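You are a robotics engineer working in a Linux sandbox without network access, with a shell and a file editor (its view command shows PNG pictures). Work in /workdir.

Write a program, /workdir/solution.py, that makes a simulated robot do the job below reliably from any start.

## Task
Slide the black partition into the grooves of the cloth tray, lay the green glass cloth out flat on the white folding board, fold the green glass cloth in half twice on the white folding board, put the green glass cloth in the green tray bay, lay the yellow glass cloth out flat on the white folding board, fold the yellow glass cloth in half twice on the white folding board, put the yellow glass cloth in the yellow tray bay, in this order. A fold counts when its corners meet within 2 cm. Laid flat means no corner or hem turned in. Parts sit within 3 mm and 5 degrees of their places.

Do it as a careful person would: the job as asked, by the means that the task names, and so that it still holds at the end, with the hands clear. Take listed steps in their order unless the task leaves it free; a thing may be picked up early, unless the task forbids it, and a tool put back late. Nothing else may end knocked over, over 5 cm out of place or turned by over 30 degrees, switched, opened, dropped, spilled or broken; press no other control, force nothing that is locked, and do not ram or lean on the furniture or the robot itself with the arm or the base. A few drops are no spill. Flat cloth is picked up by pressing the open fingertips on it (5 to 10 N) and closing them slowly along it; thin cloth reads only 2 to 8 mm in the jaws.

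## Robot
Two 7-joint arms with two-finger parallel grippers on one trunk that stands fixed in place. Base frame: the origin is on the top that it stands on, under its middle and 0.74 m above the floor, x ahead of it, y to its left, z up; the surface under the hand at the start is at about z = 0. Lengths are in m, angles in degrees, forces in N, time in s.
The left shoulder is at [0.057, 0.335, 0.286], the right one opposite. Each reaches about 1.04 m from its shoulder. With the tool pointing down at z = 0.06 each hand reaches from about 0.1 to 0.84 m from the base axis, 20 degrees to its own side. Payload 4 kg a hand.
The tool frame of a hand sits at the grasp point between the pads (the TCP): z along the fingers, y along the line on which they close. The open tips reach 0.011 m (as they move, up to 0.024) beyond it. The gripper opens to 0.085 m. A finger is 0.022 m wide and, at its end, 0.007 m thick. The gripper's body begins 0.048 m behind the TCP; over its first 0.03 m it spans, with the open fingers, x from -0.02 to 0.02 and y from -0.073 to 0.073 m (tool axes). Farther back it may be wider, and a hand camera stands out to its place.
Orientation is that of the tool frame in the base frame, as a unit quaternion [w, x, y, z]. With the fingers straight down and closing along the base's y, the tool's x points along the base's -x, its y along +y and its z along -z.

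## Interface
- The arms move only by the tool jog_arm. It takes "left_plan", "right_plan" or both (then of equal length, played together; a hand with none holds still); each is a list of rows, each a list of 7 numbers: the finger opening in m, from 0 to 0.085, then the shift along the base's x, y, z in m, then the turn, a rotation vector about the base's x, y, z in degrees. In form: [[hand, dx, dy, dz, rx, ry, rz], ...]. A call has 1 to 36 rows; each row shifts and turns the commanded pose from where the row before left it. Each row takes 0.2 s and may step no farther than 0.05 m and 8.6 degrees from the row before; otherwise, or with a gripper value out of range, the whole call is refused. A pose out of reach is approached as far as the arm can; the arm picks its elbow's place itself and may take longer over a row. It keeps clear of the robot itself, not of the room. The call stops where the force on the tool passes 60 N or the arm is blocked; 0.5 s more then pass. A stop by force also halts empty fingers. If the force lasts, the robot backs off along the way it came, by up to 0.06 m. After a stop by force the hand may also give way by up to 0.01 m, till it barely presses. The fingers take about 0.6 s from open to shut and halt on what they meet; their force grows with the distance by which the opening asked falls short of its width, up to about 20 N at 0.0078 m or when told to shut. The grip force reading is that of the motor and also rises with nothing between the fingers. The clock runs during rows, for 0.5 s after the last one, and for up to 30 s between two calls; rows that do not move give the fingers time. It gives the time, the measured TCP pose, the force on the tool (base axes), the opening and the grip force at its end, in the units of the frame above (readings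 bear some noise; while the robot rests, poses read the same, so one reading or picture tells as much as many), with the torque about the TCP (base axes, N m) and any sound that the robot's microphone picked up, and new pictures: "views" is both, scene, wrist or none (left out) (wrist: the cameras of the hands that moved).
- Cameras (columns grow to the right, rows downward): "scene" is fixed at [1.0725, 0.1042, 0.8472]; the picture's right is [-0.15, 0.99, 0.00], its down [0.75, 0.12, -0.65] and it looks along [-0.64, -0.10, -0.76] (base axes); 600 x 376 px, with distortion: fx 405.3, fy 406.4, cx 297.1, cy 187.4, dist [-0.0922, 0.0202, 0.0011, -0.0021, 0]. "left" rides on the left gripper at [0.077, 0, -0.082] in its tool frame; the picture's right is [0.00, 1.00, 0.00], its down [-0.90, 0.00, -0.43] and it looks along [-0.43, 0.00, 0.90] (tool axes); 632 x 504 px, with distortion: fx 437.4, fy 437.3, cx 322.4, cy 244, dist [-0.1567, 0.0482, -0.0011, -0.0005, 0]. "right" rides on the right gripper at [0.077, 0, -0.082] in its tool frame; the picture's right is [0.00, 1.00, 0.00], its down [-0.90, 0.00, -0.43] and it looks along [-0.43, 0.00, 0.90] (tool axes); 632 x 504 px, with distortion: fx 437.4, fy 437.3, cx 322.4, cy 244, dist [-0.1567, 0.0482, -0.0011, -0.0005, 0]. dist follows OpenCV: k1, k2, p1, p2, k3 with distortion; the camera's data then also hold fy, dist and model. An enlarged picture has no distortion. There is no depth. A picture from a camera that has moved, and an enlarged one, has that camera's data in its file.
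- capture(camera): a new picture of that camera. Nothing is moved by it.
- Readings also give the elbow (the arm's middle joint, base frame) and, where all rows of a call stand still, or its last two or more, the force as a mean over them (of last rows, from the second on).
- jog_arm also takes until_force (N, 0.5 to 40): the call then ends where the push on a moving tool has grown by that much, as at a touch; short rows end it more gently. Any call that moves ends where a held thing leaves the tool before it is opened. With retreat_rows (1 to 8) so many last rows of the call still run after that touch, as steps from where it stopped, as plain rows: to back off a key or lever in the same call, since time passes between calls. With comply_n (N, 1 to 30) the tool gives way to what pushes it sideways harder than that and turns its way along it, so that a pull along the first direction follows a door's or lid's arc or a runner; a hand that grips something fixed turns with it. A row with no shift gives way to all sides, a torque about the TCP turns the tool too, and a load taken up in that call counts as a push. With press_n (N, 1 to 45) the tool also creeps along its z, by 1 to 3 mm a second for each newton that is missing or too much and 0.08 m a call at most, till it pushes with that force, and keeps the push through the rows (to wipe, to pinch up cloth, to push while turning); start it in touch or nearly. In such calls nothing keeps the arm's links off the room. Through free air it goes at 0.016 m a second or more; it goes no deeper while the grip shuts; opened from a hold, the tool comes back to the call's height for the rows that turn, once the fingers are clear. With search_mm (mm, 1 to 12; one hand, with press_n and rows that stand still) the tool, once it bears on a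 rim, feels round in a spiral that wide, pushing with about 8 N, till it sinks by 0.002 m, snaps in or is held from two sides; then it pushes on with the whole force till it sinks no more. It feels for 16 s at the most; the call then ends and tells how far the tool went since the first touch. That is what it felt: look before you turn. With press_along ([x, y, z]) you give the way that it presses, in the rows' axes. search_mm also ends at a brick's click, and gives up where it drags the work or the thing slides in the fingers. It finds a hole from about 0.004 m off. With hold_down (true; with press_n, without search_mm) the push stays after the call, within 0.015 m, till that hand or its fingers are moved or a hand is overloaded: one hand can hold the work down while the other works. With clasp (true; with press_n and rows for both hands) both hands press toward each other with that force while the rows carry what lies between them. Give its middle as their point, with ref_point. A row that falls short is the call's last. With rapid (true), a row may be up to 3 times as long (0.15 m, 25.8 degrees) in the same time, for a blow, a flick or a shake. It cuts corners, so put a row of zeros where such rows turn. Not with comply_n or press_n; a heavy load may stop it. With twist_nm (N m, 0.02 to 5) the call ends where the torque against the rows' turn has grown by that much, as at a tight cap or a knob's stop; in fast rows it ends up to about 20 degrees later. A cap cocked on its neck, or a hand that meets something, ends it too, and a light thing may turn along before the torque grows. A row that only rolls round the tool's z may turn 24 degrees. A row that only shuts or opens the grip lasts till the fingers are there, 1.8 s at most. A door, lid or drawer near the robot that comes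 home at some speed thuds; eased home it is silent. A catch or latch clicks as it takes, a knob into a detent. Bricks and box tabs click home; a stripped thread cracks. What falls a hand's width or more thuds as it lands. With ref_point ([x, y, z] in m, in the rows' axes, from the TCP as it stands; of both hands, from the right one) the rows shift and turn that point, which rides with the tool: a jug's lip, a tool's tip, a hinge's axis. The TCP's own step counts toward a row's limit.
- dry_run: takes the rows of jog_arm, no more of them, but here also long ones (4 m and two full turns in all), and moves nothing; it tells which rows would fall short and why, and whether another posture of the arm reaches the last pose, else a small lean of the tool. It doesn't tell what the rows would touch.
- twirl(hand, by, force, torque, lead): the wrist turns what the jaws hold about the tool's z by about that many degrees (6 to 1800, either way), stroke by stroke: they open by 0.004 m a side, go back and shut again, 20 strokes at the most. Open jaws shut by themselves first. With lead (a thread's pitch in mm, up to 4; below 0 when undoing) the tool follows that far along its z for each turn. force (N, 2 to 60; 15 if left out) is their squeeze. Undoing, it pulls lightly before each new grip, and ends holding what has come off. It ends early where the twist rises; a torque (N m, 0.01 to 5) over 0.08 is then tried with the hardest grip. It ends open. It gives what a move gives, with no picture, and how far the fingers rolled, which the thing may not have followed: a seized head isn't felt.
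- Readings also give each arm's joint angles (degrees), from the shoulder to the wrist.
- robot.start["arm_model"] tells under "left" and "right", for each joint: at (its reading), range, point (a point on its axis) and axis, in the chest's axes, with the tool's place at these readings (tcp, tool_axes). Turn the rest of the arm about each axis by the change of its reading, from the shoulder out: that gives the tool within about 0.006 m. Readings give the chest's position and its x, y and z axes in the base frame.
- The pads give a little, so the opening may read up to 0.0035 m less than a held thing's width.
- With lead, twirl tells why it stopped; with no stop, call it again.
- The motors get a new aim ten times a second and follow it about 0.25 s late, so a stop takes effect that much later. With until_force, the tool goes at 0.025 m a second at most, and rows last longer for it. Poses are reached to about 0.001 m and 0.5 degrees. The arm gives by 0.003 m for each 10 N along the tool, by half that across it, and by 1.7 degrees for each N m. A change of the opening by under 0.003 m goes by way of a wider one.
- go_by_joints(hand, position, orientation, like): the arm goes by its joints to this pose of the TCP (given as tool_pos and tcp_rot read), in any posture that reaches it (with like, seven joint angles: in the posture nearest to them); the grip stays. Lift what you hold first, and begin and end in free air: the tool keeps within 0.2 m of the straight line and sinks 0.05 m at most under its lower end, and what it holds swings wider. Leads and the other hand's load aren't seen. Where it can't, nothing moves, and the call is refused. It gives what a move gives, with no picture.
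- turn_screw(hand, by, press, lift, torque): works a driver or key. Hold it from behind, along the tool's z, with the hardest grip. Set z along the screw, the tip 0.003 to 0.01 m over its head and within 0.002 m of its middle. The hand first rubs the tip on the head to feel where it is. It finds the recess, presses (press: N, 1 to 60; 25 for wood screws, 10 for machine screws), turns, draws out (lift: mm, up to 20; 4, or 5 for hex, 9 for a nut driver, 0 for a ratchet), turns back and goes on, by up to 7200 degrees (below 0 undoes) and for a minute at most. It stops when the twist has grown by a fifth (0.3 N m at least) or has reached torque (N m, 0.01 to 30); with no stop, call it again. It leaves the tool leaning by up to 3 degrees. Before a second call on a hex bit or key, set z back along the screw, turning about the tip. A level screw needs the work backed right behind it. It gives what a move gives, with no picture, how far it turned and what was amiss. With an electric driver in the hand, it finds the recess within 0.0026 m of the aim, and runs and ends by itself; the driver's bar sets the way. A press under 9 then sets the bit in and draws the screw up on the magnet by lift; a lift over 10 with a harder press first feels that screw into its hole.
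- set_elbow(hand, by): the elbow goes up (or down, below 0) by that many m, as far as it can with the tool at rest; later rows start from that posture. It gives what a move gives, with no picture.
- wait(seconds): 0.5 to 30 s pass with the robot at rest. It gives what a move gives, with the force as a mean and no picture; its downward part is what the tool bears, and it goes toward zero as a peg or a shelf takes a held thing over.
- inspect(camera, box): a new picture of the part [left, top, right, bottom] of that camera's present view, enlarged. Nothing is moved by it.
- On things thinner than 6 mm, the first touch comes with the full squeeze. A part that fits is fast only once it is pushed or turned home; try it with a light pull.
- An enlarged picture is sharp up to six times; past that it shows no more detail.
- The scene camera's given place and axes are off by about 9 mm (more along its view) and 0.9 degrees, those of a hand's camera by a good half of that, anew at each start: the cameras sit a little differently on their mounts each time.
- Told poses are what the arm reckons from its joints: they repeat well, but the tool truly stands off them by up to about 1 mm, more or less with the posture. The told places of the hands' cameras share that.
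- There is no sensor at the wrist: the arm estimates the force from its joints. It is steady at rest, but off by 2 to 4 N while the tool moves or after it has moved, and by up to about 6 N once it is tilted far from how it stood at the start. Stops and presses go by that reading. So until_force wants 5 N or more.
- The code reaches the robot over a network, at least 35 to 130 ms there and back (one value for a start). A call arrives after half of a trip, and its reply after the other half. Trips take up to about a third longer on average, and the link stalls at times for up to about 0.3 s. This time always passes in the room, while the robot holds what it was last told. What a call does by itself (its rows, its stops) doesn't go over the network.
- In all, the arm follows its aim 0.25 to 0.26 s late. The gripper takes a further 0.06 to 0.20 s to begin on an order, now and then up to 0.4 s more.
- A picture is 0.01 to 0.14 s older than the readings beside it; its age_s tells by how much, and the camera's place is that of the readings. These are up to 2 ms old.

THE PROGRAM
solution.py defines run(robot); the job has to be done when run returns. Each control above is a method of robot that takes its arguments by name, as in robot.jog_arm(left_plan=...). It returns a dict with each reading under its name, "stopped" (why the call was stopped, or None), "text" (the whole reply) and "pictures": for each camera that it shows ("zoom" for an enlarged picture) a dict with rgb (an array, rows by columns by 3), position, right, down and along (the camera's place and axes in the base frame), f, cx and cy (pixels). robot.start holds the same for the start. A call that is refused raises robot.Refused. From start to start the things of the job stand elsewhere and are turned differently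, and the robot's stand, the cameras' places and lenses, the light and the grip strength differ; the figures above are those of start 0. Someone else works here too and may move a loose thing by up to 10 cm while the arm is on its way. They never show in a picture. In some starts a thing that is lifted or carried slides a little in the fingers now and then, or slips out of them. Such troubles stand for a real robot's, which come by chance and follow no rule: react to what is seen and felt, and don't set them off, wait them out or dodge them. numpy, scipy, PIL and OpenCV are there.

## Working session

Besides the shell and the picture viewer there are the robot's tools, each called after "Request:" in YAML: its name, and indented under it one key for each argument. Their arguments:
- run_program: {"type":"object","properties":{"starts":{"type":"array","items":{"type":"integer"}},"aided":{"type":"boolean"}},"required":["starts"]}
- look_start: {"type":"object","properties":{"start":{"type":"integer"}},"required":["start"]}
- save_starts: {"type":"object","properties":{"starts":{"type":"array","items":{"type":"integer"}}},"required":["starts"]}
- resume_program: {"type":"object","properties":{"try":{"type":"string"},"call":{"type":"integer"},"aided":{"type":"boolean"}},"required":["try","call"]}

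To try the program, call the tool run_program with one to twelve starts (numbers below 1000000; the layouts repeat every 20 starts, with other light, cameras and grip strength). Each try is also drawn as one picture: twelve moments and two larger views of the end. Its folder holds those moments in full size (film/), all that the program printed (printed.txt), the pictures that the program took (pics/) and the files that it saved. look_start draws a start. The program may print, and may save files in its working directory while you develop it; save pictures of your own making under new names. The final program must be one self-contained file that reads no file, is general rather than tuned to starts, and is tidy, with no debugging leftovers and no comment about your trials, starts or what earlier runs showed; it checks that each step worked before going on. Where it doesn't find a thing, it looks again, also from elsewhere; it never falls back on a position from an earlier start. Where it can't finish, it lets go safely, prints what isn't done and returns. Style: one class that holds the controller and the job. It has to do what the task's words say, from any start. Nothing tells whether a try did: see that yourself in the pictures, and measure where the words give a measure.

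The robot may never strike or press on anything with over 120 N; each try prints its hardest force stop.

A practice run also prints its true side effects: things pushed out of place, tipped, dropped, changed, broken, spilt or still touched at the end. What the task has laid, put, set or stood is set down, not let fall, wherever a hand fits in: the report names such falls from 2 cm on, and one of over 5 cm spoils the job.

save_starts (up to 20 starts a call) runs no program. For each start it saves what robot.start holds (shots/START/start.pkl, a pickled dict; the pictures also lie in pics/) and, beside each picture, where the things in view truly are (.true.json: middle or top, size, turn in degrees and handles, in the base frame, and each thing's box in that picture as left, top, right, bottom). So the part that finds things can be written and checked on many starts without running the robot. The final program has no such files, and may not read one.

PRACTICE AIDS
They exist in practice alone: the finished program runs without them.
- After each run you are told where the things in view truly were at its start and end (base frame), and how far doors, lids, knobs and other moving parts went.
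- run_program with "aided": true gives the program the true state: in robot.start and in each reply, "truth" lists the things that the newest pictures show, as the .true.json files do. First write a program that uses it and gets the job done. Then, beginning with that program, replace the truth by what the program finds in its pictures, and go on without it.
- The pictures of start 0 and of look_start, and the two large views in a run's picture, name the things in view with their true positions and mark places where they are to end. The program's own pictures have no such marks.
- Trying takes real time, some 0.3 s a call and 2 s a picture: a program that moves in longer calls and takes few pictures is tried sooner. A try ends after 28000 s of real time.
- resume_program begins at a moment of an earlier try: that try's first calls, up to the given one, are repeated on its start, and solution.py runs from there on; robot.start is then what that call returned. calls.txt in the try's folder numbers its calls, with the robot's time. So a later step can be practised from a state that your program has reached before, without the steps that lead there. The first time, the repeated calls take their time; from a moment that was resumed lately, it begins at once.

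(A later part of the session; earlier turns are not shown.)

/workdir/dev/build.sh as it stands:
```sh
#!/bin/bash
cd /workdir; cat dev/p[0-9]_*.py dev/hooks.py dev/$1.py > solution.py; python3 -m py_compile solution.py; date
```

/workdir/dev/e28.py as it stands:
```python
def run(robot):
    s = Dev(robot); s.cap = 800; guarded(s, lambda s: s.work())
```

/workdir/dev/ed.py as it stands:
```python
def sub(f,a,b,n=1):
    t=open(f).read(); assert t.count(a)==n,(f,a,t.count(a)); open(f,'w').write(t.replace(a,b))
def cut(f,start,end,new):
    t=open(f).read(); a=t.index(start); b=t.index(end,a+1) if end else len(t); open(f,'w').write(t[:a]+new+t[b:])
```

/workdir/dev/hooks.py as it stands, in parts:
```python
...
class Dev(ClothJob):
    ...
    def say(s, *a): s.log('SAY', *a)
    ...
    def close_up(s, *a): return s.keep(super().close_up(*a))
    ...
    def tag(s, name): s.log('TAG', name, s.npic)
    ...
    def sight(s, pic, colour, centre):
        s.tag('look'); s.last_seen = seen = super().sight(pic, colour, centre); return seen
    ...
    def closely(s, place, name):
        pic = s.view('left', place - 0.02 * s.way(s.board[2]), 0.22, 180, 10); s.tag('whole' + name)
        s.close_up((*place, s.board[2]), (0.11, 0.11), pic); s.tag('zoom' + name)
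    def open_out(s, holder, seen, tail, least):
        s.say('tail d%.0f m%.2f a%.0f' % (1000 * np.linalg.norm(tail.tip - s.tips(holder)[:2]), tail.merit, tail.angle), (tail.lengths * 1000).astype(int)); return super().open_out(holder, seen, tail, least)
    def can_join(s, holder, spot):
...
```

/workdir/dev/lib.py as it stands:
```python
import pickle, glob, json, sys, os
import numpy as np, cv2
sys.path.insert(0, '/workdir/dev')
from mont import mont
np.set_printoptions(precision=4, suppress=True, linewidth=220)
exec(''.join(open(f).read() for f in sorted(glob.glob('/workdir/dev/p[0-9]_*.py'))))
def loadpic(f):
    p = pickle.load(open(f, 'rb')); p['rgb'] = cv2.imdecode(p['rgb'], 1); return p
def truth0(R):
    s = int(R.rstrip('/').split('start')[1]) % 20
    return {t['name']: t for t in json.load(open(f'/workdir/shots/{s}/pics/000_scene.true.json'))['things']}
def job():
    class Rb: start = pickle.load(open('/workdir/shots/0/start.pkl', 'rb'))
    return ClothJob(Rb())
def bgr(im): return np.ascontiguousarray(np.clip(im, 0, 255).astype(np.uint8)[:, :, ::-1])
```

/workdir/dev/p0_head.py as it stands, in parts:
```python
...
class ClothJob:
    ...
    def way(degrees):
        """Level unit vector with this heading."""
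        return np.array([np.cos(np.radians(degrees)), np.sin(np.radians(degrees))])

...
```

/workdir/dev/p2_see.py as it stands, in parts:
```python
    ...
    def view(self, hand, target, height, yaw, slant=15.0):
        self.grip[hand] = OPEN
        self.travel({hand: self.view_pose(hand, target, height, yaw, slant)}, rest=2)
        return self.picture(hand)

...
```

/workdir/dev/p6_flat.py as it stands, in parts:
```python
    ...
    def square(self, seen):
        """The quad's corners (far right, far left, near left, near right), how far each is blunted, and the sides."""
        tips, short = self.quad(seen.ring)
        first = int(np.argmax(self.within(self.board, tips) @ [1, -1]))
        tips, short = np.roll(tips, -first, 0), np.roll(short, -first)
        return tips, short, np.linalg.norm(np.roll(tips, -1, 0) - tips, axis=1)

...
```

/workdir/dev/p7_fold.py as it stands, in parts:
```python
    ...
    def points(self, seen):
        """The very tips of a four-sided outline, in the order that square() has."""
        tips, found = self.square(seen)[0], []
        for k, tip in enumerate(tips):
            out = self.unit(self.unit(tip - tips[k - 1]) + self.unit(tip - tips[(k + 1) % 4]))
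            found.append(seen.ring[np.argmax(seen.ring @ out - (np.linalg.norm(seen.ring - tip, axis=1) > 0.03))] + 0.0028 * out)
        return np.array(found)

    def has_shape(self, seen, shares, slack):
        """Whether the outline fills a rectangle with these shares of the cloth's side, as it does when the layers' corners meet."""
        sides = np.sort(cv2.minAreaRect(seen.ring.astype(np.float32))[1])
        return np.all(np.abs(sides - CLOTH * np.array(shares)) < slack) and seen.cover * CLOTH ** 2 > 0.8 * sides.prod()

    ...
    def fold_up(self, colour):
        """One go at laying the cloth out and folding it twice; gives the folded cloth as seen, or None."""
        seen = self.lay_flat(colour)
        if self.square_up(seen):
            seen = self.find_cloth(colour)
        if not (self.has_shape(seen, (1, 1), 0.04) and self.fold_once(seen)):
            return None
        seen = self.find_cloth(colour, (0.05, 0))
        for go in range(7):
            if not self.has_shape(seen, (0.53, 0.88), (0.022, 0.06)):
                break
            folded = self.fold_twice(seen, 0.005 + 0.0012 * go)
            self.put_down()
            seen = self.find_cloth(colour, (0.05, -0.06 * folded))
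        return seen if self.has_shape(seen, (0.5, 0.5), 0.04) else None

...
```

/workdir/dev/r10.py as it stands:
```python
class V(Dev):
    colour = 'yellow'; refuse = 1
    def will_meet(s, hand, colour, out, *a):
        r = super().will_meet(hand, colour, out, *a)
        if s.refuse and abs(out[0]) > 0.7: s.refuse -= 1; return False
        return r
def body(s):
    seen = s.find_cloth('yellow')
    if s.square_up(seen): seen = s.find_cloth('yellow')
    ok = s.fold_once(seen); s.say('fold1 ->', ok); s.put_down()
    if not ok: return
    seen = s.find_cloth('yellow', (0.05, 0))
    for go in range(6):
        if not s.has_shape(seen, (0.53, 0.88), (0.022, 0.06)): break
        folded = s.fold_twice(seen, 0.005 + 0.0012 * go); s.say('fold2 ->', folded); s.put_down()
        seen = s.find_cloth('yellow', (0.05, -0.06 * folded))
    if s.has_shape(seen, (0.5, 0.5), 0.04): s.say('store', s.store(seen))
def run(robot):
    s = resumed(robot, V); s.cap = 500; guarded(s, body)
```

```bash
cd /workdir/dev; python3 tags2.py 4 420 look,ridge,hung 274 9999 053_start130; tail -30 /workdir/runs/053_start130/log.txt | cut -c1-260
```

```text
[136 t=280.6]   jog 15 {'rapid': True} ('l', [0.59, 0.098, 0.083, 179.656, -0.343, 0.116], 'F', [0.8, 1.0, 1.1], 'o', 0.058, 'T', [-0.16, 0.23, 0.12], 'j', [42, 52, 37, 75, -32, 63, -1], 'el', [0.31, 0.11, 0.54]) ('r', [0.487, 0.099, 0.084, -180.0, 34.66, 0.0]
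[137 t=280.6]   pic 20 left
[137 t=280.6] agreement left 0.99
[137 t=280.6] TAG hover 20
[138 t=280.6]   pic 21 right
[138 t=280.6] agreement right 0.99
[138 t=280.6] TAG hover 21
[141 t=282.3]   jog 3 {} ('l', [0.59, 0.099, 0.027, 180.229, 0.229, 0.0], 'F', [-0.4, -1.2, 2.1], 'o', 0.058, 'T', [0.13, 0.19, -0.04], 'j', [41, 56, 35, 78, -35, 56, 1], 'el', [0.33, 0.1, 0.51]) ('r', [0.489, 0.098, 0.03, -180.12, 34.804, -0.036], 'F', [-1.1,
[151 t=284.7]   jog 8 {'press_n': 12} ('r', [0.495, 0.1, 0.031, -179.88, 35.529, 0.037], 'F', [-2.0, -2.2, 14.5], 'o', 0.0384, 'T', [-0.25, -0.08, 0.04], 'j', [82, 57, 38, 96, 0, 15, -64], 'el', [0.12, 0.02, 0.51])
[172 t=288.8]   jog 9 {'press_n': 12} ('l', [0.592, 0.1, 0.032, 180.344, 0.689, -0.342], 'F', [0.1, 0.0, 12.2], 'o', 0.0068, 'T', [0.1, 0.17, -0.21], 'j', [41, 56, 35, 78, -35, 56, 1], 'el', [0.33, 0.1, 0.52]) ('r', [0.496, 0.1, 0.032, -180.361, 35.529, 0.237]
[177 t=289.6]   jog 1 {} ('l', [0.59, 0.1, 0.032, 180.344, 0.459, -0.228], 'F', [1.0, 0.2, 5.1], 'o', 0.0068, 'T', [-0.12, 0.23, -0.17], 'j', [41, 56, 35, 78, -35, 56, 1], 'el', [0.33, 0.1, 0.52]) ('r', [0.494, 0.099, 0.032, -180.361, 35.385, 0.005], 'F', [0.3
[219 t=295.2]   jog 1 {} ('l', [0.59, 0.1, 0.032, 180.344, 0.459, -0.228], 'F', [0.3, 0.7, 5.3], 'o', 0.0068, 'T', [-0.13, 0.1, -0.21], 'j', [41, 56, 35, 78, -35, 56, 1], 'el', [0.33, 0.1, 0.52]) ('r', [0.493, 0.099, 0.032, -180.24, 35.166, -0.19], 'F', [0.4, 
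[228 t=296.5]   jog 3 {} ('l', [0.59, 0.1, 0.05, 180.229, 0.344, -0.228], 'F', [0.0, 0.8, 1.1], 'o', 0.0068, 'T', [-0.12, 0.3, 0.02], 'j', [41, 54, 36, 77, -34, 58, 0], 'el', [0.32, 0.1, 0.53]) ('r', [0.491, 0.099, 0.049, -180.0, 34.804, -0.233], 'F', [-0.5, 0
[228 t=296.5] SAY pinch l6.8 r3.2
[236 t=297.7]   jog 3 {} ('l', [0.59, 0.099, 0.08, 180.229, 0.344, -0.228], 'F', [0.7, -1.0, 0.2], 'o', 0.0068, 'T', [0.08, 0.12, -0.13], 'j', [42, 52, 37, 76, -32, 61, 0], 'el', [0.31, 0.11, 0.54]) ('r', [0.491, 0.099, 0.078, -180.0, 34.913, -0.233], 'F', [-0
[238 t=297.7]   pic 22 scene
[238 t=297.7] TAG hung 22
[238 t=297.7] SAY P ridge 0:(110 -108 6) 1:(120 100 11) 2:(123 101 6) 3:(100 -108 6) | l(106 -5 55)o6.8 r(21 -6 58)o3.2
[240 t=297.7]   pic 23 left
[240 t=297.7] TAG ridge 23
[240 t=297.7] SAY mis l [ 2.6 10.8] span 198
[240 t=297.7] SAY fold2 -> False
[251 t=299.4]   jog 4 {} ('l', [0.59, 0.1, 0.034, 180.344, -0.345, 0.343], 'F', [-0.4, -0.7, 1.7], 'o', 0.0068, 'T', [-0.07, 0.1, 0.0], 'j', [41, 56, 35, 77, -34, 57, 0], 'el', [0.33, 0.1, 0.52]) ('r', [0.492, 0.098, 0.037, -180.0, 36.218, 0.349], 'F', [-0.5, 
[267 t=303.2]   jog 8 {'press_n': 6.0} ('l', [0.59, 0.1, 0.026, 180.344, -0.115, 0.229], 'F', [-0.6, -0.4, 1.6], 'o', 0.0624, 'T', [-0.03, 0.11, -0.01], 'j', [41, 56, 34, 77, -34, 56, 0], 'el', [0.33, 0.1, 0.51]) ('r', [0.496, 0.098, 0.028, -179.759, 36.218, 0
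[269 t=304.4]   jog 3 {} ('l', [0.589, 0.099, 0.089, 180.344, -0.001, 0.229], 'F', [0.4, 1.1, 0.6], 'o', 0.0624, 'T', [0.05, -0.01, -0.08], 'j', [41, 51, 36, 75, -31, 62, -2], 'el', [0.31, 0.11, 0.55]) ('r', [0.494, 0.098, 0.09, -179.759, 36.109, 0.076], 'F', 
[273 t=309.1]   jog 16 {'rapid': True} ('r', [0.36, -0.42, 0.259, -90.324, -0.243, 0.082], 'F', [-0.1, 0.2, 1.2], 'o', 0.0624, 'T', [-0.06, 0.07, 0.09], 'j', [-34, 5, -18, 111, 1, 64, 104], 'el', [0.09, -0.35, 0.71]) ('l', [0.475, 0.1, 0.337, 5.044, 0.114, 0.0
[274 t=309.1]   pic 24 left
[274 t=309.1] TAG look 24
[274 t=309.1] SAY y 0.43/0.47
[274 t=309.1] SAY END
```

View /workdir/pics/m.png

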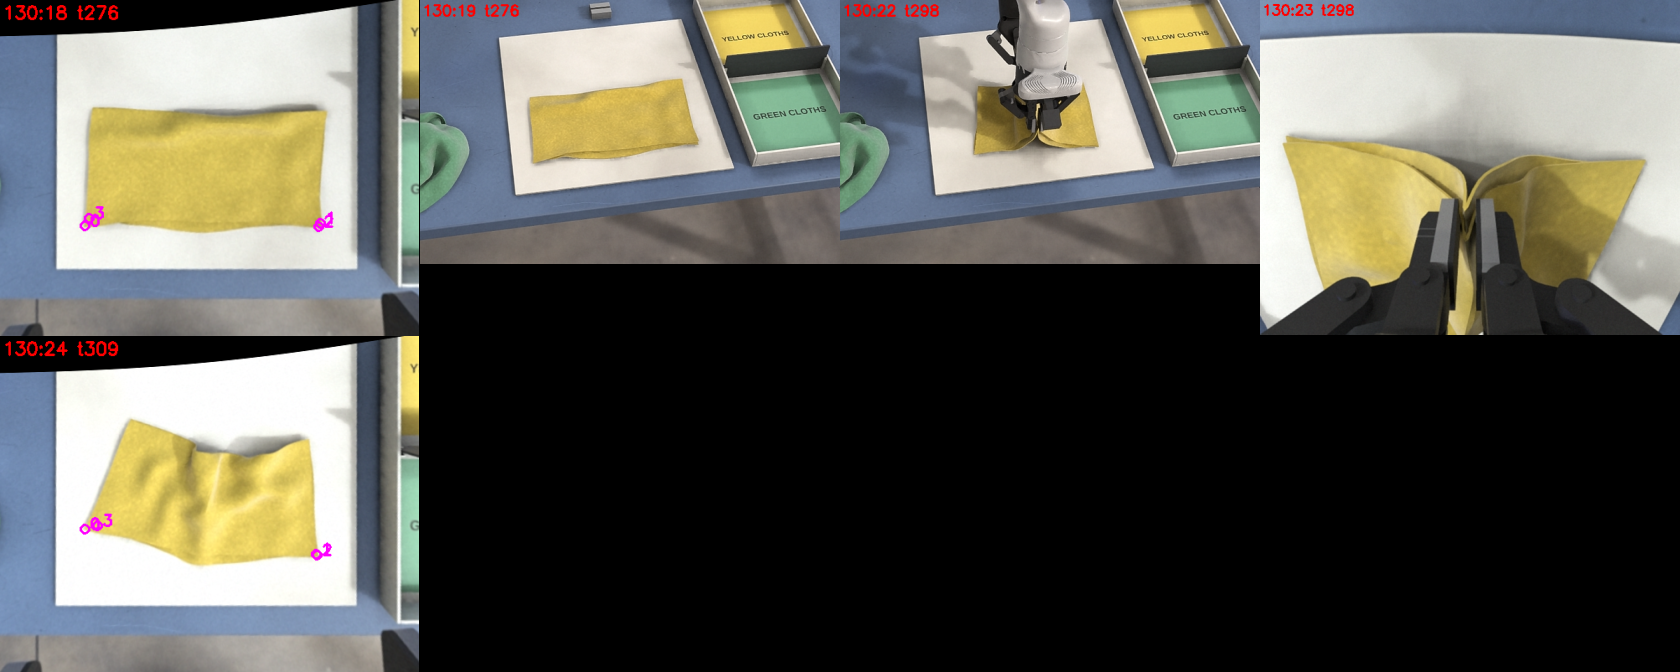

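```bash
cd /workdir/dev; cat > /tmp/x.py <<'EOF'
from ed import *
sub('p7_fold.py', '''        for go in range(7):
            if not self.has_shape(seen, (0.53, 0.88), (0.022, 0.06)):
                break
''', '''        if not self.has_shape(seen, (0.53, 0.95), (0.022, 0.04)):
            return None
        for go in range(7):
            if not (0.36 < seen.cover < 0.56 and self.square(seen)[2].max() > 0.21):
                break
''')
sub('hooks.py', '''        pic = s.view('left', place - 0.02 * s.way(s.board[2]), 0.22, 180, 10); s.tag('whole' + name)
        s.close_up((*place, s.board[2]), (0.11, 0.11), pic); s.tag('zoom' + name)''', '''        try:
            pic = s.view('left', place - 0.02 * s.way(s.board[2]), 0.22, 180, 10); s.tag('whole' + name)
            s.close_up((*place, s.board[2]), (0.11, 0.11), pic); s.tag('zoom' + name)
        except Exception as e: s.say('HOOK', repr(e))''')
sub('r10.py', "if not s.has_shape(seen, (0.53, 0.88), (0.022, 0.06)): break", "if not (0.36 < seen.cover < 0.56 and s.square(seen)[2].max() > 0.21): break")
sub('e28.py', 's.cap = 800', 's.cap = 1000')
EOF
PYTHONPATH=. python3 /tmp/x.py && ./build.sh e28; python3 - <<'EOF'
from lib import *
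J = job()
pic = loadpic('/workdir/runs/053_start130/p024.pkl'); J.board, J.tray = pic['board'], pic['tray']
seen = J.sight(pic, 'yellow', J.board[:2]); print(seen.cover, J.square(seen)[2], J.points(seen))
EOF
```

```text
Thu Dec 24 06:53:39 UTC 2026
0.42641854018323005 [0.274  0.1399 0.2141 0.1401] [[ 0.5675 -0.0399]
 [ 0.5997  0.2358]
 [ 0.4607  0.2262]
 [ 0.436   0.0136]]
```

Request:
run_program:
  starts: [312,313,314,315,316,317,318,319,320,321,322,323]
  aided: true

```text
start 312: the program ran to its end; ended at 1073 s after 579 calls; force stops 0; side effects: cloth green is still touched; picture: runs/054_start312/film.png
truly, at the start (base frame, m): partition middle [0.32, 0.13, 0.03], turned 90.0 degrees; green glass cloth middle [0.614, -0.227, 0.016], its own corners [[0.605, -0.248, 0.001], [0.722, -0.221, 0.001], [0.606, -0.224, 0.003], [0.599, -0.213, 0.003]], 36% lying open; white folding board top [0.535, 0.105, 0.005], turned 90.0 degrees; green tray bay top [0.614, 0.415, 0.004], turned 90.0 degrees; yellow glass cloth middle [0.35, -0.163, 0.014], its own corners [[0.278, -0.111, 0.003], [0.398, -0.108, 0.001], [0.263, -0.177, 0.001], [0.274, -0.093, 0.001]], 30% lying open; yellow tray bay top [0.426, 0.415, 0.004], turned 90.0 degrees; cloth tray middle [0.52, 0.415, 0.018], turned 90.0 degrees
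truly, at the end (base frame, m): partition middle [0.516, 0.428, 0.034], turned 93.0 degrees; green glass cloth middle [0.532, 0.114, 0.008], its own corners [[0.672, 0.26, 0.01], [0.647, -0.004, 0.02], [0.409, -0.03, 0.006], [0.429, 0.196, 0.006]], 92% lying open; white folding board top [0.535, 0.105, 0.005], turned 90.0 degrees; green tray bay top [0.609, 0.433, 0.004], turned 93.0 degrees; yellow glass cloth middle [0.35, -0.163, 0.014], its own corners [[0.278, -0.111, 0.003], [0.399, -0.112, 0.001], [0.263, -0.177, 0.001], [0.274, -0.093, 0.001]], 30% lying open; yellow tray bay top [0.422, 0.423, 0.004], turned 93.0 degrees; cloth tray middle [0.515, 0.428, 0.018], turned 93.0 degrees

start 313: the program ran to its end; ended at 1068 s after 588 calls; force stops 0; side effects: cloth green is still touched; picture: runs/054_start313/film.png
truly, at the start (base frame, m): partition middle [0.32, 0.13, 0.03], turned 90.0 degrees; green glass cloth middle [0.617, -0.251, 0.016], its own corners [[0.61, -0.272, 0.001], [0.724, -0.237, 0.001], [0.609, -0.249, 0.003], [0.601, -0.238, 0.003]], 36% lying open; white folding board top [0.535, 0.105, 0.005], turned 90.0 degrees; green tray bay top [0.614, 0.415, 0.004], turned 90.0 degrees; yellow glass cloth middle [0.359, -0.28, 0.014], its own corners [[0.279, -0.243, 0.003], [0.395, -0.217, 0.001], [0.276, -0.311, 0.001], [0.272, -0.226, 0.001]], 29% lying open; yellow tray bay top [0.426, 0.415, 0.004], turned 90.0 degrees; cloth tray middle [0.52, 0.415, 0.018], turned 90.0 degrees
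truly, at the end (base frame, m): partition middle [0.519, 0.415, 0.034], turned 90.0 degrees; green glass cloth middle [0.529, 0.095, 0.007], its own corners [[0.658, 0.245, 0.006], [0.663, -0.015, 0.029], [0.398, -0.046, 0.008], [0.42, 0.226, 0.006]], 96% lying open; white folding board top [0.535, 0.105, 0.005], turned 90.0 degrees; green tray bay top [0.614, 0.415, 0.004], turned 90.0 degrees; yellow glass cloth middle [0.359, -0.28, 0.014], its own corners [[0.279, -0.243, 0.003], [0.395, -0.217, 0.001], [0.276, -0.311, 0.001], [0.272, -0.226, 0.001]], 29% lying open; yellow tray bay top [0.426, 0.415, 0.004], turned 90.0 degrees; cloth tray middle [0.52, 0.415, 0.018], turned 90.0 degrees

start 314: the program ran to its end; ended at 1029 s after 613 calls; force stops 0; side effects: cloth green is still touched; picture: runs/054_start314/film.png
truly, at the start (base frame, m): partition middle [0.32, 0.18, 0.03], turned 90.0 degrees; green glass cloth middle [0.588, -0.19, 0.016], its own corners [[0.579, -0.211, 0.001], [0.696, -0.187, 0.001], [0.58, -0.187, 0.003], [0.574, -0.176, 0.003]], 36% lying open; white folding board top [0.535, 0.155, 0.005], turned 90.0 degrees; green tray bay top [0.614, 0.465, 0.004], turned 90.0 degrees; yellow glass cloth middle [0.328, -0.196, 0.014], its own corners [[0.242, -0.178, 0.003], [0.349, -0.127, 0.001], [0.255, -0.245, 0.001], [0.231, -0.164, 0.001]], 29% lying open; yellow tray bay top [0.426, 0.465, 0.004], turned 90.0 degrees; cloth tray middle [0.52, 0.465, 0.018], turned 90.0 degrees
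truly, at the end (base frame, m): partition middle [0.52, 0.465, 0.034], turned 90.0 degrees; green glass cloth middle [0.595, 0.121, 0.01], its own corners [[0.434, 0.06, 0.006], [0.685, -0.056, 0.001], [0.556, 0.165, 0.006], [0.563, 0.298, 0.007]], 72% lying open; white folding board top [0.535, 0.155, 0.005], turned 90.0 degrees; green tray bay top [0.614, 0.465, 0.004], turned 90.0 degrees; yellow glass cloth middle [0.328, -0.196, 0.014], its own corners [[0.242, -0.178, 0.003], [0.349, -0.127, 0.001], [0.255, -0.245, 0.001], [0.231, -0.164, 0.001]], 29% lying open; yellow tray bay top [0.426, 0.465, 0.004], turned 90.0 degrees; cloth tray middle [0.52, 0.465, 0.018], turned 90.0 degrees

start 315: the program ran to its end; ended at 1003 s after 455 calls; force stops 0; side effects: none; picture: runs/054_start315/film.png
truly, at the start (base frame, m): partition middle [0.32, 0.13, 0.03], turned 90.0 degrees; green glass cloth middle [0.563, -0.236, 0.016], its own corners [[0.556, -0.258, 0.001], [0.67, -0.222, 0.001], [0.555, -0.234, 0.003], [0.547, -0.223, 0.003]], 35% lying open; white folding board top [0.535, 0.105, 0.005], turned 90.0 degrees; green tray bay top [0.614, 0.415, 0.004], turned 90.0 degrees; yellow glass cloth middle [0.372, -0.217, 0.014], its own corners [[0.291, -0.181, 0.003], [0.407, -0.152, 0.001], [0.29, -0.249, 0.001], [0.284, -0.164, 0.001]], 30% lying open; yellow tray bay top [0.426, 0.415, 0.004], turned 90.0 degrees; cloth tray middle [0.52, 0.415, 0.018], turned 90.0 degrees
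truly, at the end (base frame, m): partition middle [0.52, 0.415, 0.034], turned 90.0 degrees; green glass cloth middle [0.497, 0.003, 0.014], its own corners [[0.529, 0.141, 0.006], [0.662, -0.059, 0.006], [0.534, 0.076, 0.009], [0.334, -0.016, 0.001]], 48% lying open; white folding board top [0.535, 0.105, 0.005], turned 90.0 degrees; green tray bay top [0.614, 0.415, 0.004], turned 90.0 degrees; yellow glass cloth middle [0.372, -0.217, 0.014], its own corners [[0.291, -0.181, 0.003], [0.407, -0.152, 0.001], [0.29, -0.249, 0.001], [0.284, -0.164, 0.001]], 30% lying open; yellow tray bay top [0.426, 0.415, 0.004], turned 90.0 degrees

start 316: the program ran to its end; ended at 1011 s after 559 calls; force stops 0; side effects: cloth yellow is still touched; picture: runs/054_start316/film.png
truly, at the start (base frame, m): partition middle [0.22, 0.18, 0.03], turned 90.0 degrees; green glass cloth middle [0.498, -0.204, 0.016], its own corners [[0.489, -0.225, 0.001], [0.605, -0.196, 0.001], [0.49, -0.202, 0.003], [0.483, -0.191, 0.003]], 36% lying open; white folding board top [0.435, 0.155, 0.005], turned 90.0 degrees; green tray bay top [0.514, 0.465, 0.004], turned 90.0 degrees; yellow glass cloth middle [0.239, -0.128, 0.014], its own corners [[0.159, -0.09, 0.003], [0.277, -0.066, 0.001], [0.155, -0.158, 0.001], [0.153, -0.073, 0.001]], 30% lying open; yellow tray bay top [0.326, 0.465, 0.004], turned 90.0 degrees; cloth tray middle [0.42, 0.465, 0.018], turned 90.0 degrees
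truly, at the end (base frame, m): partition middle [0.42, 0.465, 0.034], turned 90.0 degrees; green glass cloth middle [0.509, 0.482, 0.011], its own corners [[0.583, 0.419, 0.009], [0.557, 0.404, 0.008], [0.565, 0.406, 0.008], [0.566, 0.426, 0.005]], 27% lying open; white folding board top [0.435, 0.155, 0.005], turned 90.0 degrees; green tray bay top [0.514, 0.465, 0.004], turned 90.0 degrees; yellow glass cloth middle [0.447, 0.16, 0.007], its own corners [[0.302, 0.025, 0.006], [0.309, 0.292, 0.01], [0.588, 0.299, 0.007], [0.572, 0.02, 0.006]], 100% lying open; yellow tray bay top [0.326, 0.465, 0.004], turned 90.0 degrees; cloth tray middle [0.42, 0.465, 0.018], turned 90.0 degrees

start 317: the program ran to its end; ended at 1017 s after 566 calls; force stops 0; side effects: cloth green is still touched; picture: runs/054_start317/film.png
truly, at the start (base frame, m): partition middle [0.22, 0.13, 0.03], turned 90.0 degrees; green glass cloth middle [0.48, -0.259, 0.016], its own corners [[0.47, -0.28, 0.001], [0.588, -0.261, 0.001], [0.472, -0.257, 0.003], [0.466, -0.245, 0.003]], 36% lying open; white folding board top [0.435, 0.105, 0.005], turned 90.0 degrees; green tray bay top [0.514, 0.415, 0.004], turned 90.0 degrees; yellow glass cloth middle [0.272, -0.217, 0.014], its own corners [[0.191, -0.181, 0.003], [0.307, -0.152, 0.001], [0.19, -0.249, 0.001], [0.184, -0.164, 0.001]], 30% lying open; yellow tray bay top [0.326, 0.415, 0.004], turned 90.0 degrees; cloth tray middle [0.42, 0.415, 0.018], turned 90.0 degrees
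truly, at the end (base frame, m): partition middle [0.42, 0.415, 0.034], turned 90.0 degrees; green glass cloth middle [0.456, 0.093, 0.009], its own corners [[0.304, 0.211, 0.007], [0.378, -0.048, 0.006], [0.566, -0.034, 0.006], [0.576, 0.244, 0.019]], 85% lying open; white folding board top [0.435, 0.105, 0.005], turned 90.0 degrees; green tray bay top [0.514, 0.415, 0.004], turned 90.0 degrees; yellow glass cloth middle [0.272, -0.217, 0.014], its own corners [[0.191, -0.181, 0.003], [0.307, -0.152, 0.001], [0.19, -0.249, 0.001], [0.184, -0.164, 0.001]], 30% lying open; yellow tray bay top [0.326, 0.415, 0.004], turned 90.0 degrees; cloth tray middle [0.42, 0.415, 0.018], turned 90.0 degrees

start 318: the program ran to its end; ended at 1013 s after 601 calls; force stops 0; side effects: cloth green is still touched; picture: runs/054_start318/film.png
truly, at the start (base frame, m): partition middle [0.32, 0.13, 0.03], turned 90.0 degrees; green glass cloth middle [0.604, -0.222, 0.016], its own corners [[0.597, -0.244, 0.001], [0.711, -0.207, 0.001], [0.596, -0.22, 0.003], [0.588, -0.21, 0.003]], 36% lying open; white folding board top [0.535, 0.105, 0.005], turned 90.0 degrees; green tray bay top [0.614, 0.415, 0.004], turned 90.0 degrees; yellow glass cloth middle [0.323, -0.232, 0.014], its own corners [[0.24, -0.2, 0.003], [0.355, -0.166, 0.001], [0.243, -0.268, 0.001], [0.232, -0.184, 0.001]], 30% lying open; yellow tray bay top [0.426, 0.415, 0.004], turned 90.0 degrees; cloth tray middle [0.52, 0.415, 0.018], turned 90.0 degrees
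truly, at the end (base frame, m): partition middle [0.52, 0.415, 0.034], turned 90.0 degrees; green glass cloth middle [0.533, 0.155, 0.012], its own corners [[0.347, 0.134, 0.006], [0.585, 0.088, 0.016], [0.684, 0.06, 0.014], [0.578, 0.156, 0.01]], 42% lying open; white folding board top [0.535, 0.105, 0.005], turned 90.0 degrees; green tray bay top [0.614, 0.415, 0.004], turned 90.0 degrees; yellow glass cloth middle [0.323, -0.232, 0.014], its own corners [[0.24, -0.2, 0.003], [0.355, -0.166, 0.001], [0.243, -0.268, 0.001], [0.232, -0.184, 0.001]], 30% lying open; yellow tray bay top [0.426, 0.415, 0.004], turned 90.0 degrees; cloth tray middle [0.52, 0.415, 0.018], turned 90.0 degrees

start 319: the program ran to its end; ended at 248 s after 160 calls; force stops 0; side effects: none; picture: runs/054_start319/film.png
truly, at the start (base frame, m): partition middle [0.27, 0.13, 0.03], turned 90.0 degrees; green glass cloth middle [0.546, -0.236, 0.016], its own corners [[0.542, -0.258, 0.001], [0.65, -0.207, 0.001], [0.538, -0.235, 0.004], [0.529, -0.226, 0.003]], 35% lying open; white folding board top [0.485, 0.105, 0.005], turned 90.0 degrees; green tray bay top [0.564, 0.415, 0.004], turned 90.0 degrees; yellow glass cloth middle [0.278, -0.24, 0.014], its own corners [[0.19, -0.232, 0.003], [0.292, -0.168, 0.001], [0.211, -0.297, 0.001], [0.178, -0.219, 0.001]], 30% lying open; yellow tray bay top [0.376, 0.415, 0.004], turned 90.0 degrees; cloth tray middle [0.47, 0.415, 0.018], turned 90.0 degrees
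truly, at the end (base frame, m): partition middle [0.47, 0.369, 0.055], turned 90.0 degrees; green glass cloth middle [0.546, -0.236, 0.016], its own corners [[0.542, -0.258, 0.001], [0.65, -0.207, 0.001], [0.538, -0.235, 0.004], [0.529, -0.226, 0.003]], 35% lying open; white folding board top [0.485, 0.105, 0.005], turned 90.0 degrees; green tray bay top [0.564, 0.415, 0.004], turned 90.0 degrees; yellow glass cloth middle [0.278, -0.24, 0.014], its own corners [[0.19, -0.232, 0.003], [0.292, -0.168, 0.001], [0.211, -0.297, 0.001], [0.178, -0.219, 0.001]], 30% lying open; yellow tray bay top [0.376, 0.415, 0.004], turned 90.0 degrees; cloth tray middle [0.47, 0.415, 0.018], turned 90.0 degrees; box of nitrile gloves middle [0.02, 0.52, 0.033], turned 85.0 degrees
Stopped: the partition was not found.
Not done: fitting the partition, the green cloth, the yellow cloth.

start 320: the program ran to its end; ended at 1002 s after 563 calls; force stops 0; side effects: cloth green is still touched; picture: runs/054_start320/film.png
truly, at the start (base frame, m): partition middle [0.32, 0.13, 0.03], turned 90.0 degrees; green glass cloth middle [0.607, -0.248, 0.016], its own corners [[0.598, -0.269, 0.001], [0.715, -0.243, 0.001], [0.599, -0.245, 0.003], [0.593, -0.234, 0.003]], 36% lying open; white folding board top [0.535, 0.105, 0.005], turned 90.0 degrees; green tray bay top [0.614, 0.415, 0.004], turned 90.0 degrees; yellow glass cloth middle [0.311, -0.198, 0.014], its own corners [[0.235, -0.152, 0.003], [0.355, -0.139, 0.001], [0.225, -0.219, 0.001], [0.23, -0.135, 0.001]], 29% lying open; yellow tray bay top [0.426, 0.415, 0.004], turned 90.0 degrees; cloth tray middle [0.52, 0.415, 0.018], turned 90.0 degrees
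truly, at the end (base frame, m): partition middle [0.519, 0.415, 0.034], turned 90.0 degrees; green glass cloth middle [0.468, 0.152, 0.01], its own corners [[0.467, 0.043, 0.009], [0.478, -0.004, 0.006], [0.383, 0.13, 0.008], [0.463, 0.167, 0.007]], 44% lying open; white folding board top [0.535, 0.105, 0.005], turned 90.0 degrees; green tray bay top [0.613, 0.415, 0.004], turned 90.0 degrees; yellow glass cloth middle [0.311, -0.198, 0.014], its own corners [[0.235, -0.152, 0.003], [0.355, -0.139, 0.001], [0.225, -0.219, 0.001], [0.23, -0.135, 0.001]], 29% lying open; yellow tray bay top [0.425, 0.415, 0.004], turned 90.0 degrees; cloth tray middle [0.519, 0.415, 0.018], turned 90.0 degrees

start 321: the program ran to its end; ended at 1005 s after 521 calls; force stops 0; side effects: none; picture: runs/054_start321/film.png
truly, at the start (base frame, m): partition middle [0.32, 0.13, 0.03], turned 90.0 degrees; green glass cloth middle [0.609, -0.177, 0.016], its own corners [[0.603, -0.2, 0.001], [0.715, -0.158, 0.001], [0.601, -0.176, 0.003], [0.593, -0.166, 0.003]], 36% lying open; white folding board top [0.535, 0.105, 0.005], turned 90.0 degrees; green tray bay top [0.614, 0.415, 0.004], turned 90.0 degrees; yellow glass cloth middle [0.338, -0.277, 0.014], its own corners [[0.258, -0.239, 0.003], [0.376, -0.214, 0.001], [0.255, -0.307, 0.001], [0.252, -0.222, 0.001]], 30% lying open; yellow tray bay top [0.426, 0.415, 0.004], turned 90.0 degrees; cloth tray middle [0.52, 0.415, 0.018], turned 90.0 degrees
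truly, at the end (base frame, m): partition middle [0.521, 0.415, 0.034], turned 90.0 degrees; green glass cloth middle [0.617, 0.434, 0.011], its own corners [[0.676, 0.374, 0.006], [0.663, 0.362, 0.005], [0.671, 0.353, 0.005], [0.692, 0.4, 0.005]], 29% lying open; white folding board top [0.535, 0.105, 0.005], turned 90.0 degrees; green tray bay top [0.614, 0.415, 0.004], turned 90.0 degrees; yellow glass cloth middle [0.529, 0.057, 0.007], its own corners [[0.376, -0.064, 0.006], [0.646, -0.088, 0.018], [0.673, 0.181, 0.012], [0.412, 0.203, 0.009]], 98% lying open; yellow tray bay top [0.426, 0.415, 0.004], turned 90.0 degrees

start 322: the program ran to its end; ended at 1033 s after 599 calls; force stops 0; side effects: cloth yellow is still touched; picture: runs/054_start322/film.png
truly, at the start (base frame, m): partition middle [0.32, 0.13, 0.03], turned 90.0 degrees; green glass cloth middle [0.601, -0.212, 0.016], its own corners [[0.599, -0.235, 0.001], [0.703, -0.175, 0.001], [0.593, -0.212, 0.003], [0.583, -0.203, 0.003]], 36% lying open; white folding board top [0.535, 0.105, 0.005], turned 90.0 degrees; green tray bay top [0.614, 0.415, 0.004], turned 90.0 degrees; yellow glass cloth middle [0.342, -0.263, 0.014], its own corners [[0.253, -0.259, 0.003], [0.353, -0.19, 0.001], [0.276, -0.322, 0.001], [0.241, -0.245, 0.001]], 30% lying open; yellow tray bay top [0.426, 0.415, 0.004], turned 90.0 degrees; cloth tray middle [0.52, 0.415, 0.018], turned 90.0 degrees
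truly, at the end (base frame, m): partition middle [0.521, 0.415, 0.034], turned 90.0 degrees; green glass cloth middle [0.628, 0.419, 0.01], its own corners [[0.702, 0.348, 0.007], [0.699, 0.353, 0.005], [0.706, 0.389, 0.005], [0.69, 0.382, 0.011]], 29% lying open; white folding board top [0.535, 0.105, 0.005], turned 90.0 degrees; green tray bay top [0.615, 0.415, 0.004], turned 90.0 degrees; yellow glass cloth middle [0.606, 0.133, 0.012], its own corners [[0.59, -0.029, 0.012], [0.437, 0.128, 0.006], [0.661, 0.229, 0.009], [0.634, 0.14, 0.008]], 68% lying open; yellow tray bay top [0.427, 0.415, 0.004], turned 90.0 degrees; cloth tray middle [0.521, 0.415, 0.018], turned 90.0 degrees

start 323: the program ran to its end; ended at 1001 s after 604 calls; force stops 0; side effects: cloth yellow is still touched; picture: runs/054_start323/film.png
truly, at the start (base frame, m): partition middle [0.32, 0.13, 0.03], turned 90.0 degrees; green glass cloth middle [0.593, -0.241, 0.016], its own corners [[0.581, -0.26, 0.001], [0.7, -0.25, 0.001], [0.585, -0.237, 0.003], [0.58, -0.225, 0.003]], 36% lying open; white folding board top [0.535, 0.105, 0.005], turned 90.0 degrees; green tray bay top [0.614, 0.415, 0.004], turned 90.0 degrees; yellow glass cloth middle [0.347, -0.16, 0.014], its own corners [[0.267, -0.122, 0.003], [0.385, -0.097, 0.001], [0.263, -0.19, 0.001], [0.261, -0.105, 0.001]], 30% lying open; yellow tray bay top [0.426, 0.415, 0.004], turned 90.0 degrees; cloth tray middle [0.52, 0.415, 0.018], turned 90.0 degrees
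truly, at the end (base frame, m): partition middle [0.52, 0.415, 0.034], turned 90.0 degrees; green glass cloth middle [0.614, 0.431, 0.013], its own corners [[0.659, 0.358, 0.005], [0.674, 0.389, 0.005], [0.682, 0.381, 0.015], [0.674, 0.354, 0.008]], 27% lying open; white folding board top [0.535, 0.105, 0.005], turned 90.0 degrees; green tray bay top [0.614, 0.415, 0.004], turned 90.0 degrees; yellow glass cloth middle [0.353, -0.158, 0.013], its own corners [[0.308, -0.114, 0.001], [0.389, -0.103, 0.001], [0.265, -0.178, 0.001], [0.295, -0.1, 0.001]], 27% lying open; yellow tray bay top [0.426, 0.415, 0.004], turned 90.0 degrees; cloth tray middle [0.52, 0.415, 0.018], turned 90.0 degrees; box of nitrile gloves middle [0.07, 0.52, 0.033], turned 85.0 degrees
```

```bash
cd /workdir/dev; for d in /workdir/runs/054_start*; do echo -n "== ${d##*start}: "; grep " SAY " $d/log.txt | awk '{t=$2; sub(/t=/,"",t); sub(/\]/,"",t); $1="";$2=int(t); print}' | sed 's/ SAY//' | grep -E "partition|diag|fold1|fold2|mis |round|bay|MISS|pull|HOOK|ERROR" | grep -v " P " | sed -E 's/\[\[.*//; s/  */ /g' | cut -c1-48 | tr '\n' ';'; echo; done
```

```text
== 312:  95 partition True [0.521, 0.416, 0.034]; 202 MISS l0.4 r3.2; 228 MISS l0.0 r2.9; 412 MISS l2.9 r0.4; 439 MISS l3.2 r0.0; 493 MISS l2.9 r0.0; 514 MISS l1.1 r2.1; 539 MISS l4.0 r0.0; 563 MISS l3.2 r0.0; 639 MISS r0.0; 660 MISS l2.5 r0.0; 679 MISS l2.1 r0.0; 789 MISS r1.5; 810 MISS r1.1;
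== 313:  97 partition True [0.519, 0.415, 0.034]; 220 MISS l0.0; 248 MISS l0.0 r2.9; 291 MISS l52.0; 362 MISS l0.0 r2.3; 383 MISS l0.0 r2.3; 433 MISS l2.3 r0.0; 536 diag 2.8; 549 mis l [ 0.1 -6. ] span 191; 549 mis r [-0.7 -0.4] span 187; 562 fold1 [143 285] ; 579 mis l [-2.3 5.6] span 198; 600 fold2 [143 147] max 16 ; 615 round [144 149] max 15 ; 637 round [147 148] max 17 ; 663 round [147 149] max 18 ; 685 round [146 149] max 18 ; 711 round [146 149] max 17 ;
== 314:  93 partition True [0.52, 0.465, 0.034]; 199 diag -6.5; 212 mis l [3.5 4.4] span 185; 212 mis r [0.6 2.4] span 193; 230 fold1 [145 289] ; 247 mis l [-10.7 10.9] span 181; 258 fold1 [147 269] ; 258 pull 32; 284 MISS r0.0; 306 MISS r0.0; 475 diag -16.8; 475 pull 13; 504 mis l [ 6.1 -5.8] span 183; 504 mis r [29.6 -4.8] span 165; 533 MISS l2.7 r1.3; 559 MISS l0.4 r2.3; 593 diag -10.8; 593 pull 10; 622 mis l [ 3.2 -7.2] span 183; 622 mis r [29.4 -3.5] span 170; 663 diag -6.9; 676 mis l [4. 1.9] span 182; 676 mis r [-1.3 2.1] span 197; 689 fold1 [145 286] ; 706 mis l [-4.1 -0.9] span 190; 727 fold2 [143 147] max 23 ; 742 round [142 150] max 23 ; 769 round [142 154] max 23 ; 791 round [141 159] max 31 ; 817 round [144 151] max 31 ; 843 round [145 151] max 34 ; 1025 MISS l0.0;
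== 315:  93 partition True [0.52, 0.415, 0.034]; 466 MISS r1.1; 703 MISS l1.4; 813 MISS r51.8;
== 316:  108 partition True [0.42, 0.465, 0.034]; 329 diag -18.7; 329 pull 14; 359 mis l [ 0.4 -0.4] span 186; 359 mis r [0.1 0.9] span 189; 373 fold1 [143 285] ; 391 mis l [ 20.7 -17.6] span 176; 412 fold1 [144 272] ; 412 pull 20; 560 MISS l2.3 r1.2; 579 MISS l2.3 r0.0; 629 diag -14.2; 629 pull 12; 654 mis l [4.3 1.4] span 196; 654 mis r [6.5 0.4] span 191; 673 fold1 [143 288] ; 691 mis l [ 2. 10.1] span 195; 729 fold2 [142 144] max 13 ; 744 round [142 145] max 13 ; 776 bay max 30 ; 919 MISS l0.0; 948 MISS l3.2 r1.2;
== 317:  94 partition True [0.42, 0.415, 0.034]; 198 diag -8.5; 198 pull 9; 223 mis l [-1.6 2.4] span 187; 223 mis r [1.4 3.7] span 189; 241 fold1 [141 288] ; 258 mis l [ 19.2 -15.9] span 172; 273 fold1 [153 265] ; 273 pull 42; 366 diag -13.5; 366 pull 11; 391 mis l [-6.6 -1.1] span 182; 391 mis r [3. 0.1] span 189; 404 fold1 [144 290] ; 426 mis l [3. 1.4] span 188; 450 fold2 [151 154] max 31 ; 465 round [151 152] max 31 ; 496 round [150 156] max 43 ; 868 MISS l2.3 r0.0; 952 MISS l2.3 r0.0; 978 MISS l0.0 r4.0;
== 318:  89 partition True [0.52, 0.415, 0.034]; 193 MISS l0.0 r3.4; 213 MISS l0.0 r3.0; 238 MISS l0.0 r4.9; 480 MISS l0.0 r2.3; 526 MISS l1.5 r2.3; 579 diag -10.2; 579 pull 10; 603 mis l [35. -8.8] span 160; 626 MISS l2.3 r0.0; 670 diag -13.4; 670 pull 11; 698 mis l [39. -5.9] span 158; 717 MISS l2.3 r0.0; 738 MISS l2.3 r1.5; 761 diag -23.9; 761 pull 16; 784 mis l [36.2 -3. ] span 159;
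== 319:  83 partition False [0.453, 0.133, 0.007]; 188 partition False [0.47, 0.369, 0.055];
== 320:  95 partition True [0.519, 0.415, 0.034]; 134 MISS l0.0; 367 MISS l2.8 r0.0; 389 MISS l0.0 r2.4; 411 MISS l0.0 r2.0; 432 MISS l2.4 r0.0; 456 MISS l0.4 r2.4; 599 MISS l0.0 r2.4; 669 diag 9.2; 669 pull 9; 695 mis l [-3.3 3.1] span 192; 695 mis r [-0.1 -2.1] span 191; 708 fold1 [145 288] ; 730 mis l [-13.5 9.3] span 183; 746 fold1 [145 271] ; 746 pull 17; 759 fold1 [144 291] ; 781 mis l [-2.4 21.4] span 194; 791 fold1 [150 258] ; 791 pull 27; 803 fold1 [146 292] ; 821 mis l [-1.2 -2.4] span 192; 843 fold2 [139 158] max 39 ; 859 round [140 158] max 38 ; 882 round [142 158] max 33 ; 904 round [144 157] max 27 ;
== 321:  95 partition True [0.521, 0.415, 0.034]; 542 MISS l2.4 r0.0; 612 diag 6.2; 629 mis l [-0.1 -6.1] span 192; 629 mis r [ 2.7 -9.5] span 191; 647 fold1 [144 289] ; 666 mis l [ 3.9 -1.1] span 194; 686 fold2 [148 157] max 25 ; 701 round [147 154] max 21 ; 728 round [149 153] max 55 ; 758 bay max 51 ; 840 MISS l2.8 r1.2; 884 MISS l52.0 r52.4; 961 MISS l2.4 r1.2; 995 MISS l2.4 r0.0;
== 322:  99 partition True [0.521, 0.415, 0.034]; 145 MISS l1.2; 228 MISS l1.2 r2.8; 281 diag 11.1; 281 pull 10; 305 mis l [-0.5 2.4] span 193; 305 mis r [-5.8 -1.4] span 187; 325 fold1 [147 284] ; 347 mis l [ 0.3 -1.4] span 194; 370 fold2 [141 152] max 24 ; 385 round [140 152] max 21 ; 412 round [141 157] max 26 ; 440 round [141 160] max 30 ; 468 round [141 163] max 31 ; 491 round [139 164] max 31 ; 517 bay max 41 ; 595 MISS l52.0; 690 diag 8.3; 690 pull 9; 720 mis l [-10.4 0.3] span 186; 720 mis r [3.4 1.7] span 188; 734 fold1 [145 283] ; 750 mis l [-10.1 12.6] span 179; 760 fold1 [141 269] ; 760 pull 10; 772 fold1 [141 282] ; 789 mis l [-26.1 12. ] span 190; 804 fold1 [146 276] ; 804 pull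 17; 842 MISS r1.2; 868 MISS r0.0; 894 MISS r0.0; 915 MISS r0.0;
== 323:  83 partition True [0.52, 0.415, 0.034]; 370 diag -4.4; 383 mis l [-2.4 4.8] span 182; 383 mis r [0.9 2. ] span 186; 397 fold1 [144 284] ; 419 mis l [ 8. -12.1] span 185; 429 fold1 [144 273] ; 429 pull 29; 453 fold1 [165 269] ; 453 pull 27; 468 fold1 [169 291] ; 482 fold1 [169 278] ; 504 mis l [-1.2 22. ] span 185; 519 fold1 [192 253] ; 519 pull 22; 574 MISS l0.0 r2.3; 709 diag -11.5; 709 pull 10; 733 mis l [-2.1 1.4] span 179; 733 mis r [5.6 1.9] span 192; 746 fold1 [145 285] ; 768 mis l [ 8.1 -14. ] span 188; 787 fold1 [138 255] ; 787 pull 29; 799 fold1 [138 289] ; 821 mis l [-9.7 2.5] span 192; 840 fold2 [150 163] max 28 ; 855 round [152 162] max 29 ; 881 round [157 158] max 44 ; 908 round [155 158] max 41 ; 934 round [156 156] max 40 ; 961 round [152 157] max 41 ; 986 bay max 35 ;
```

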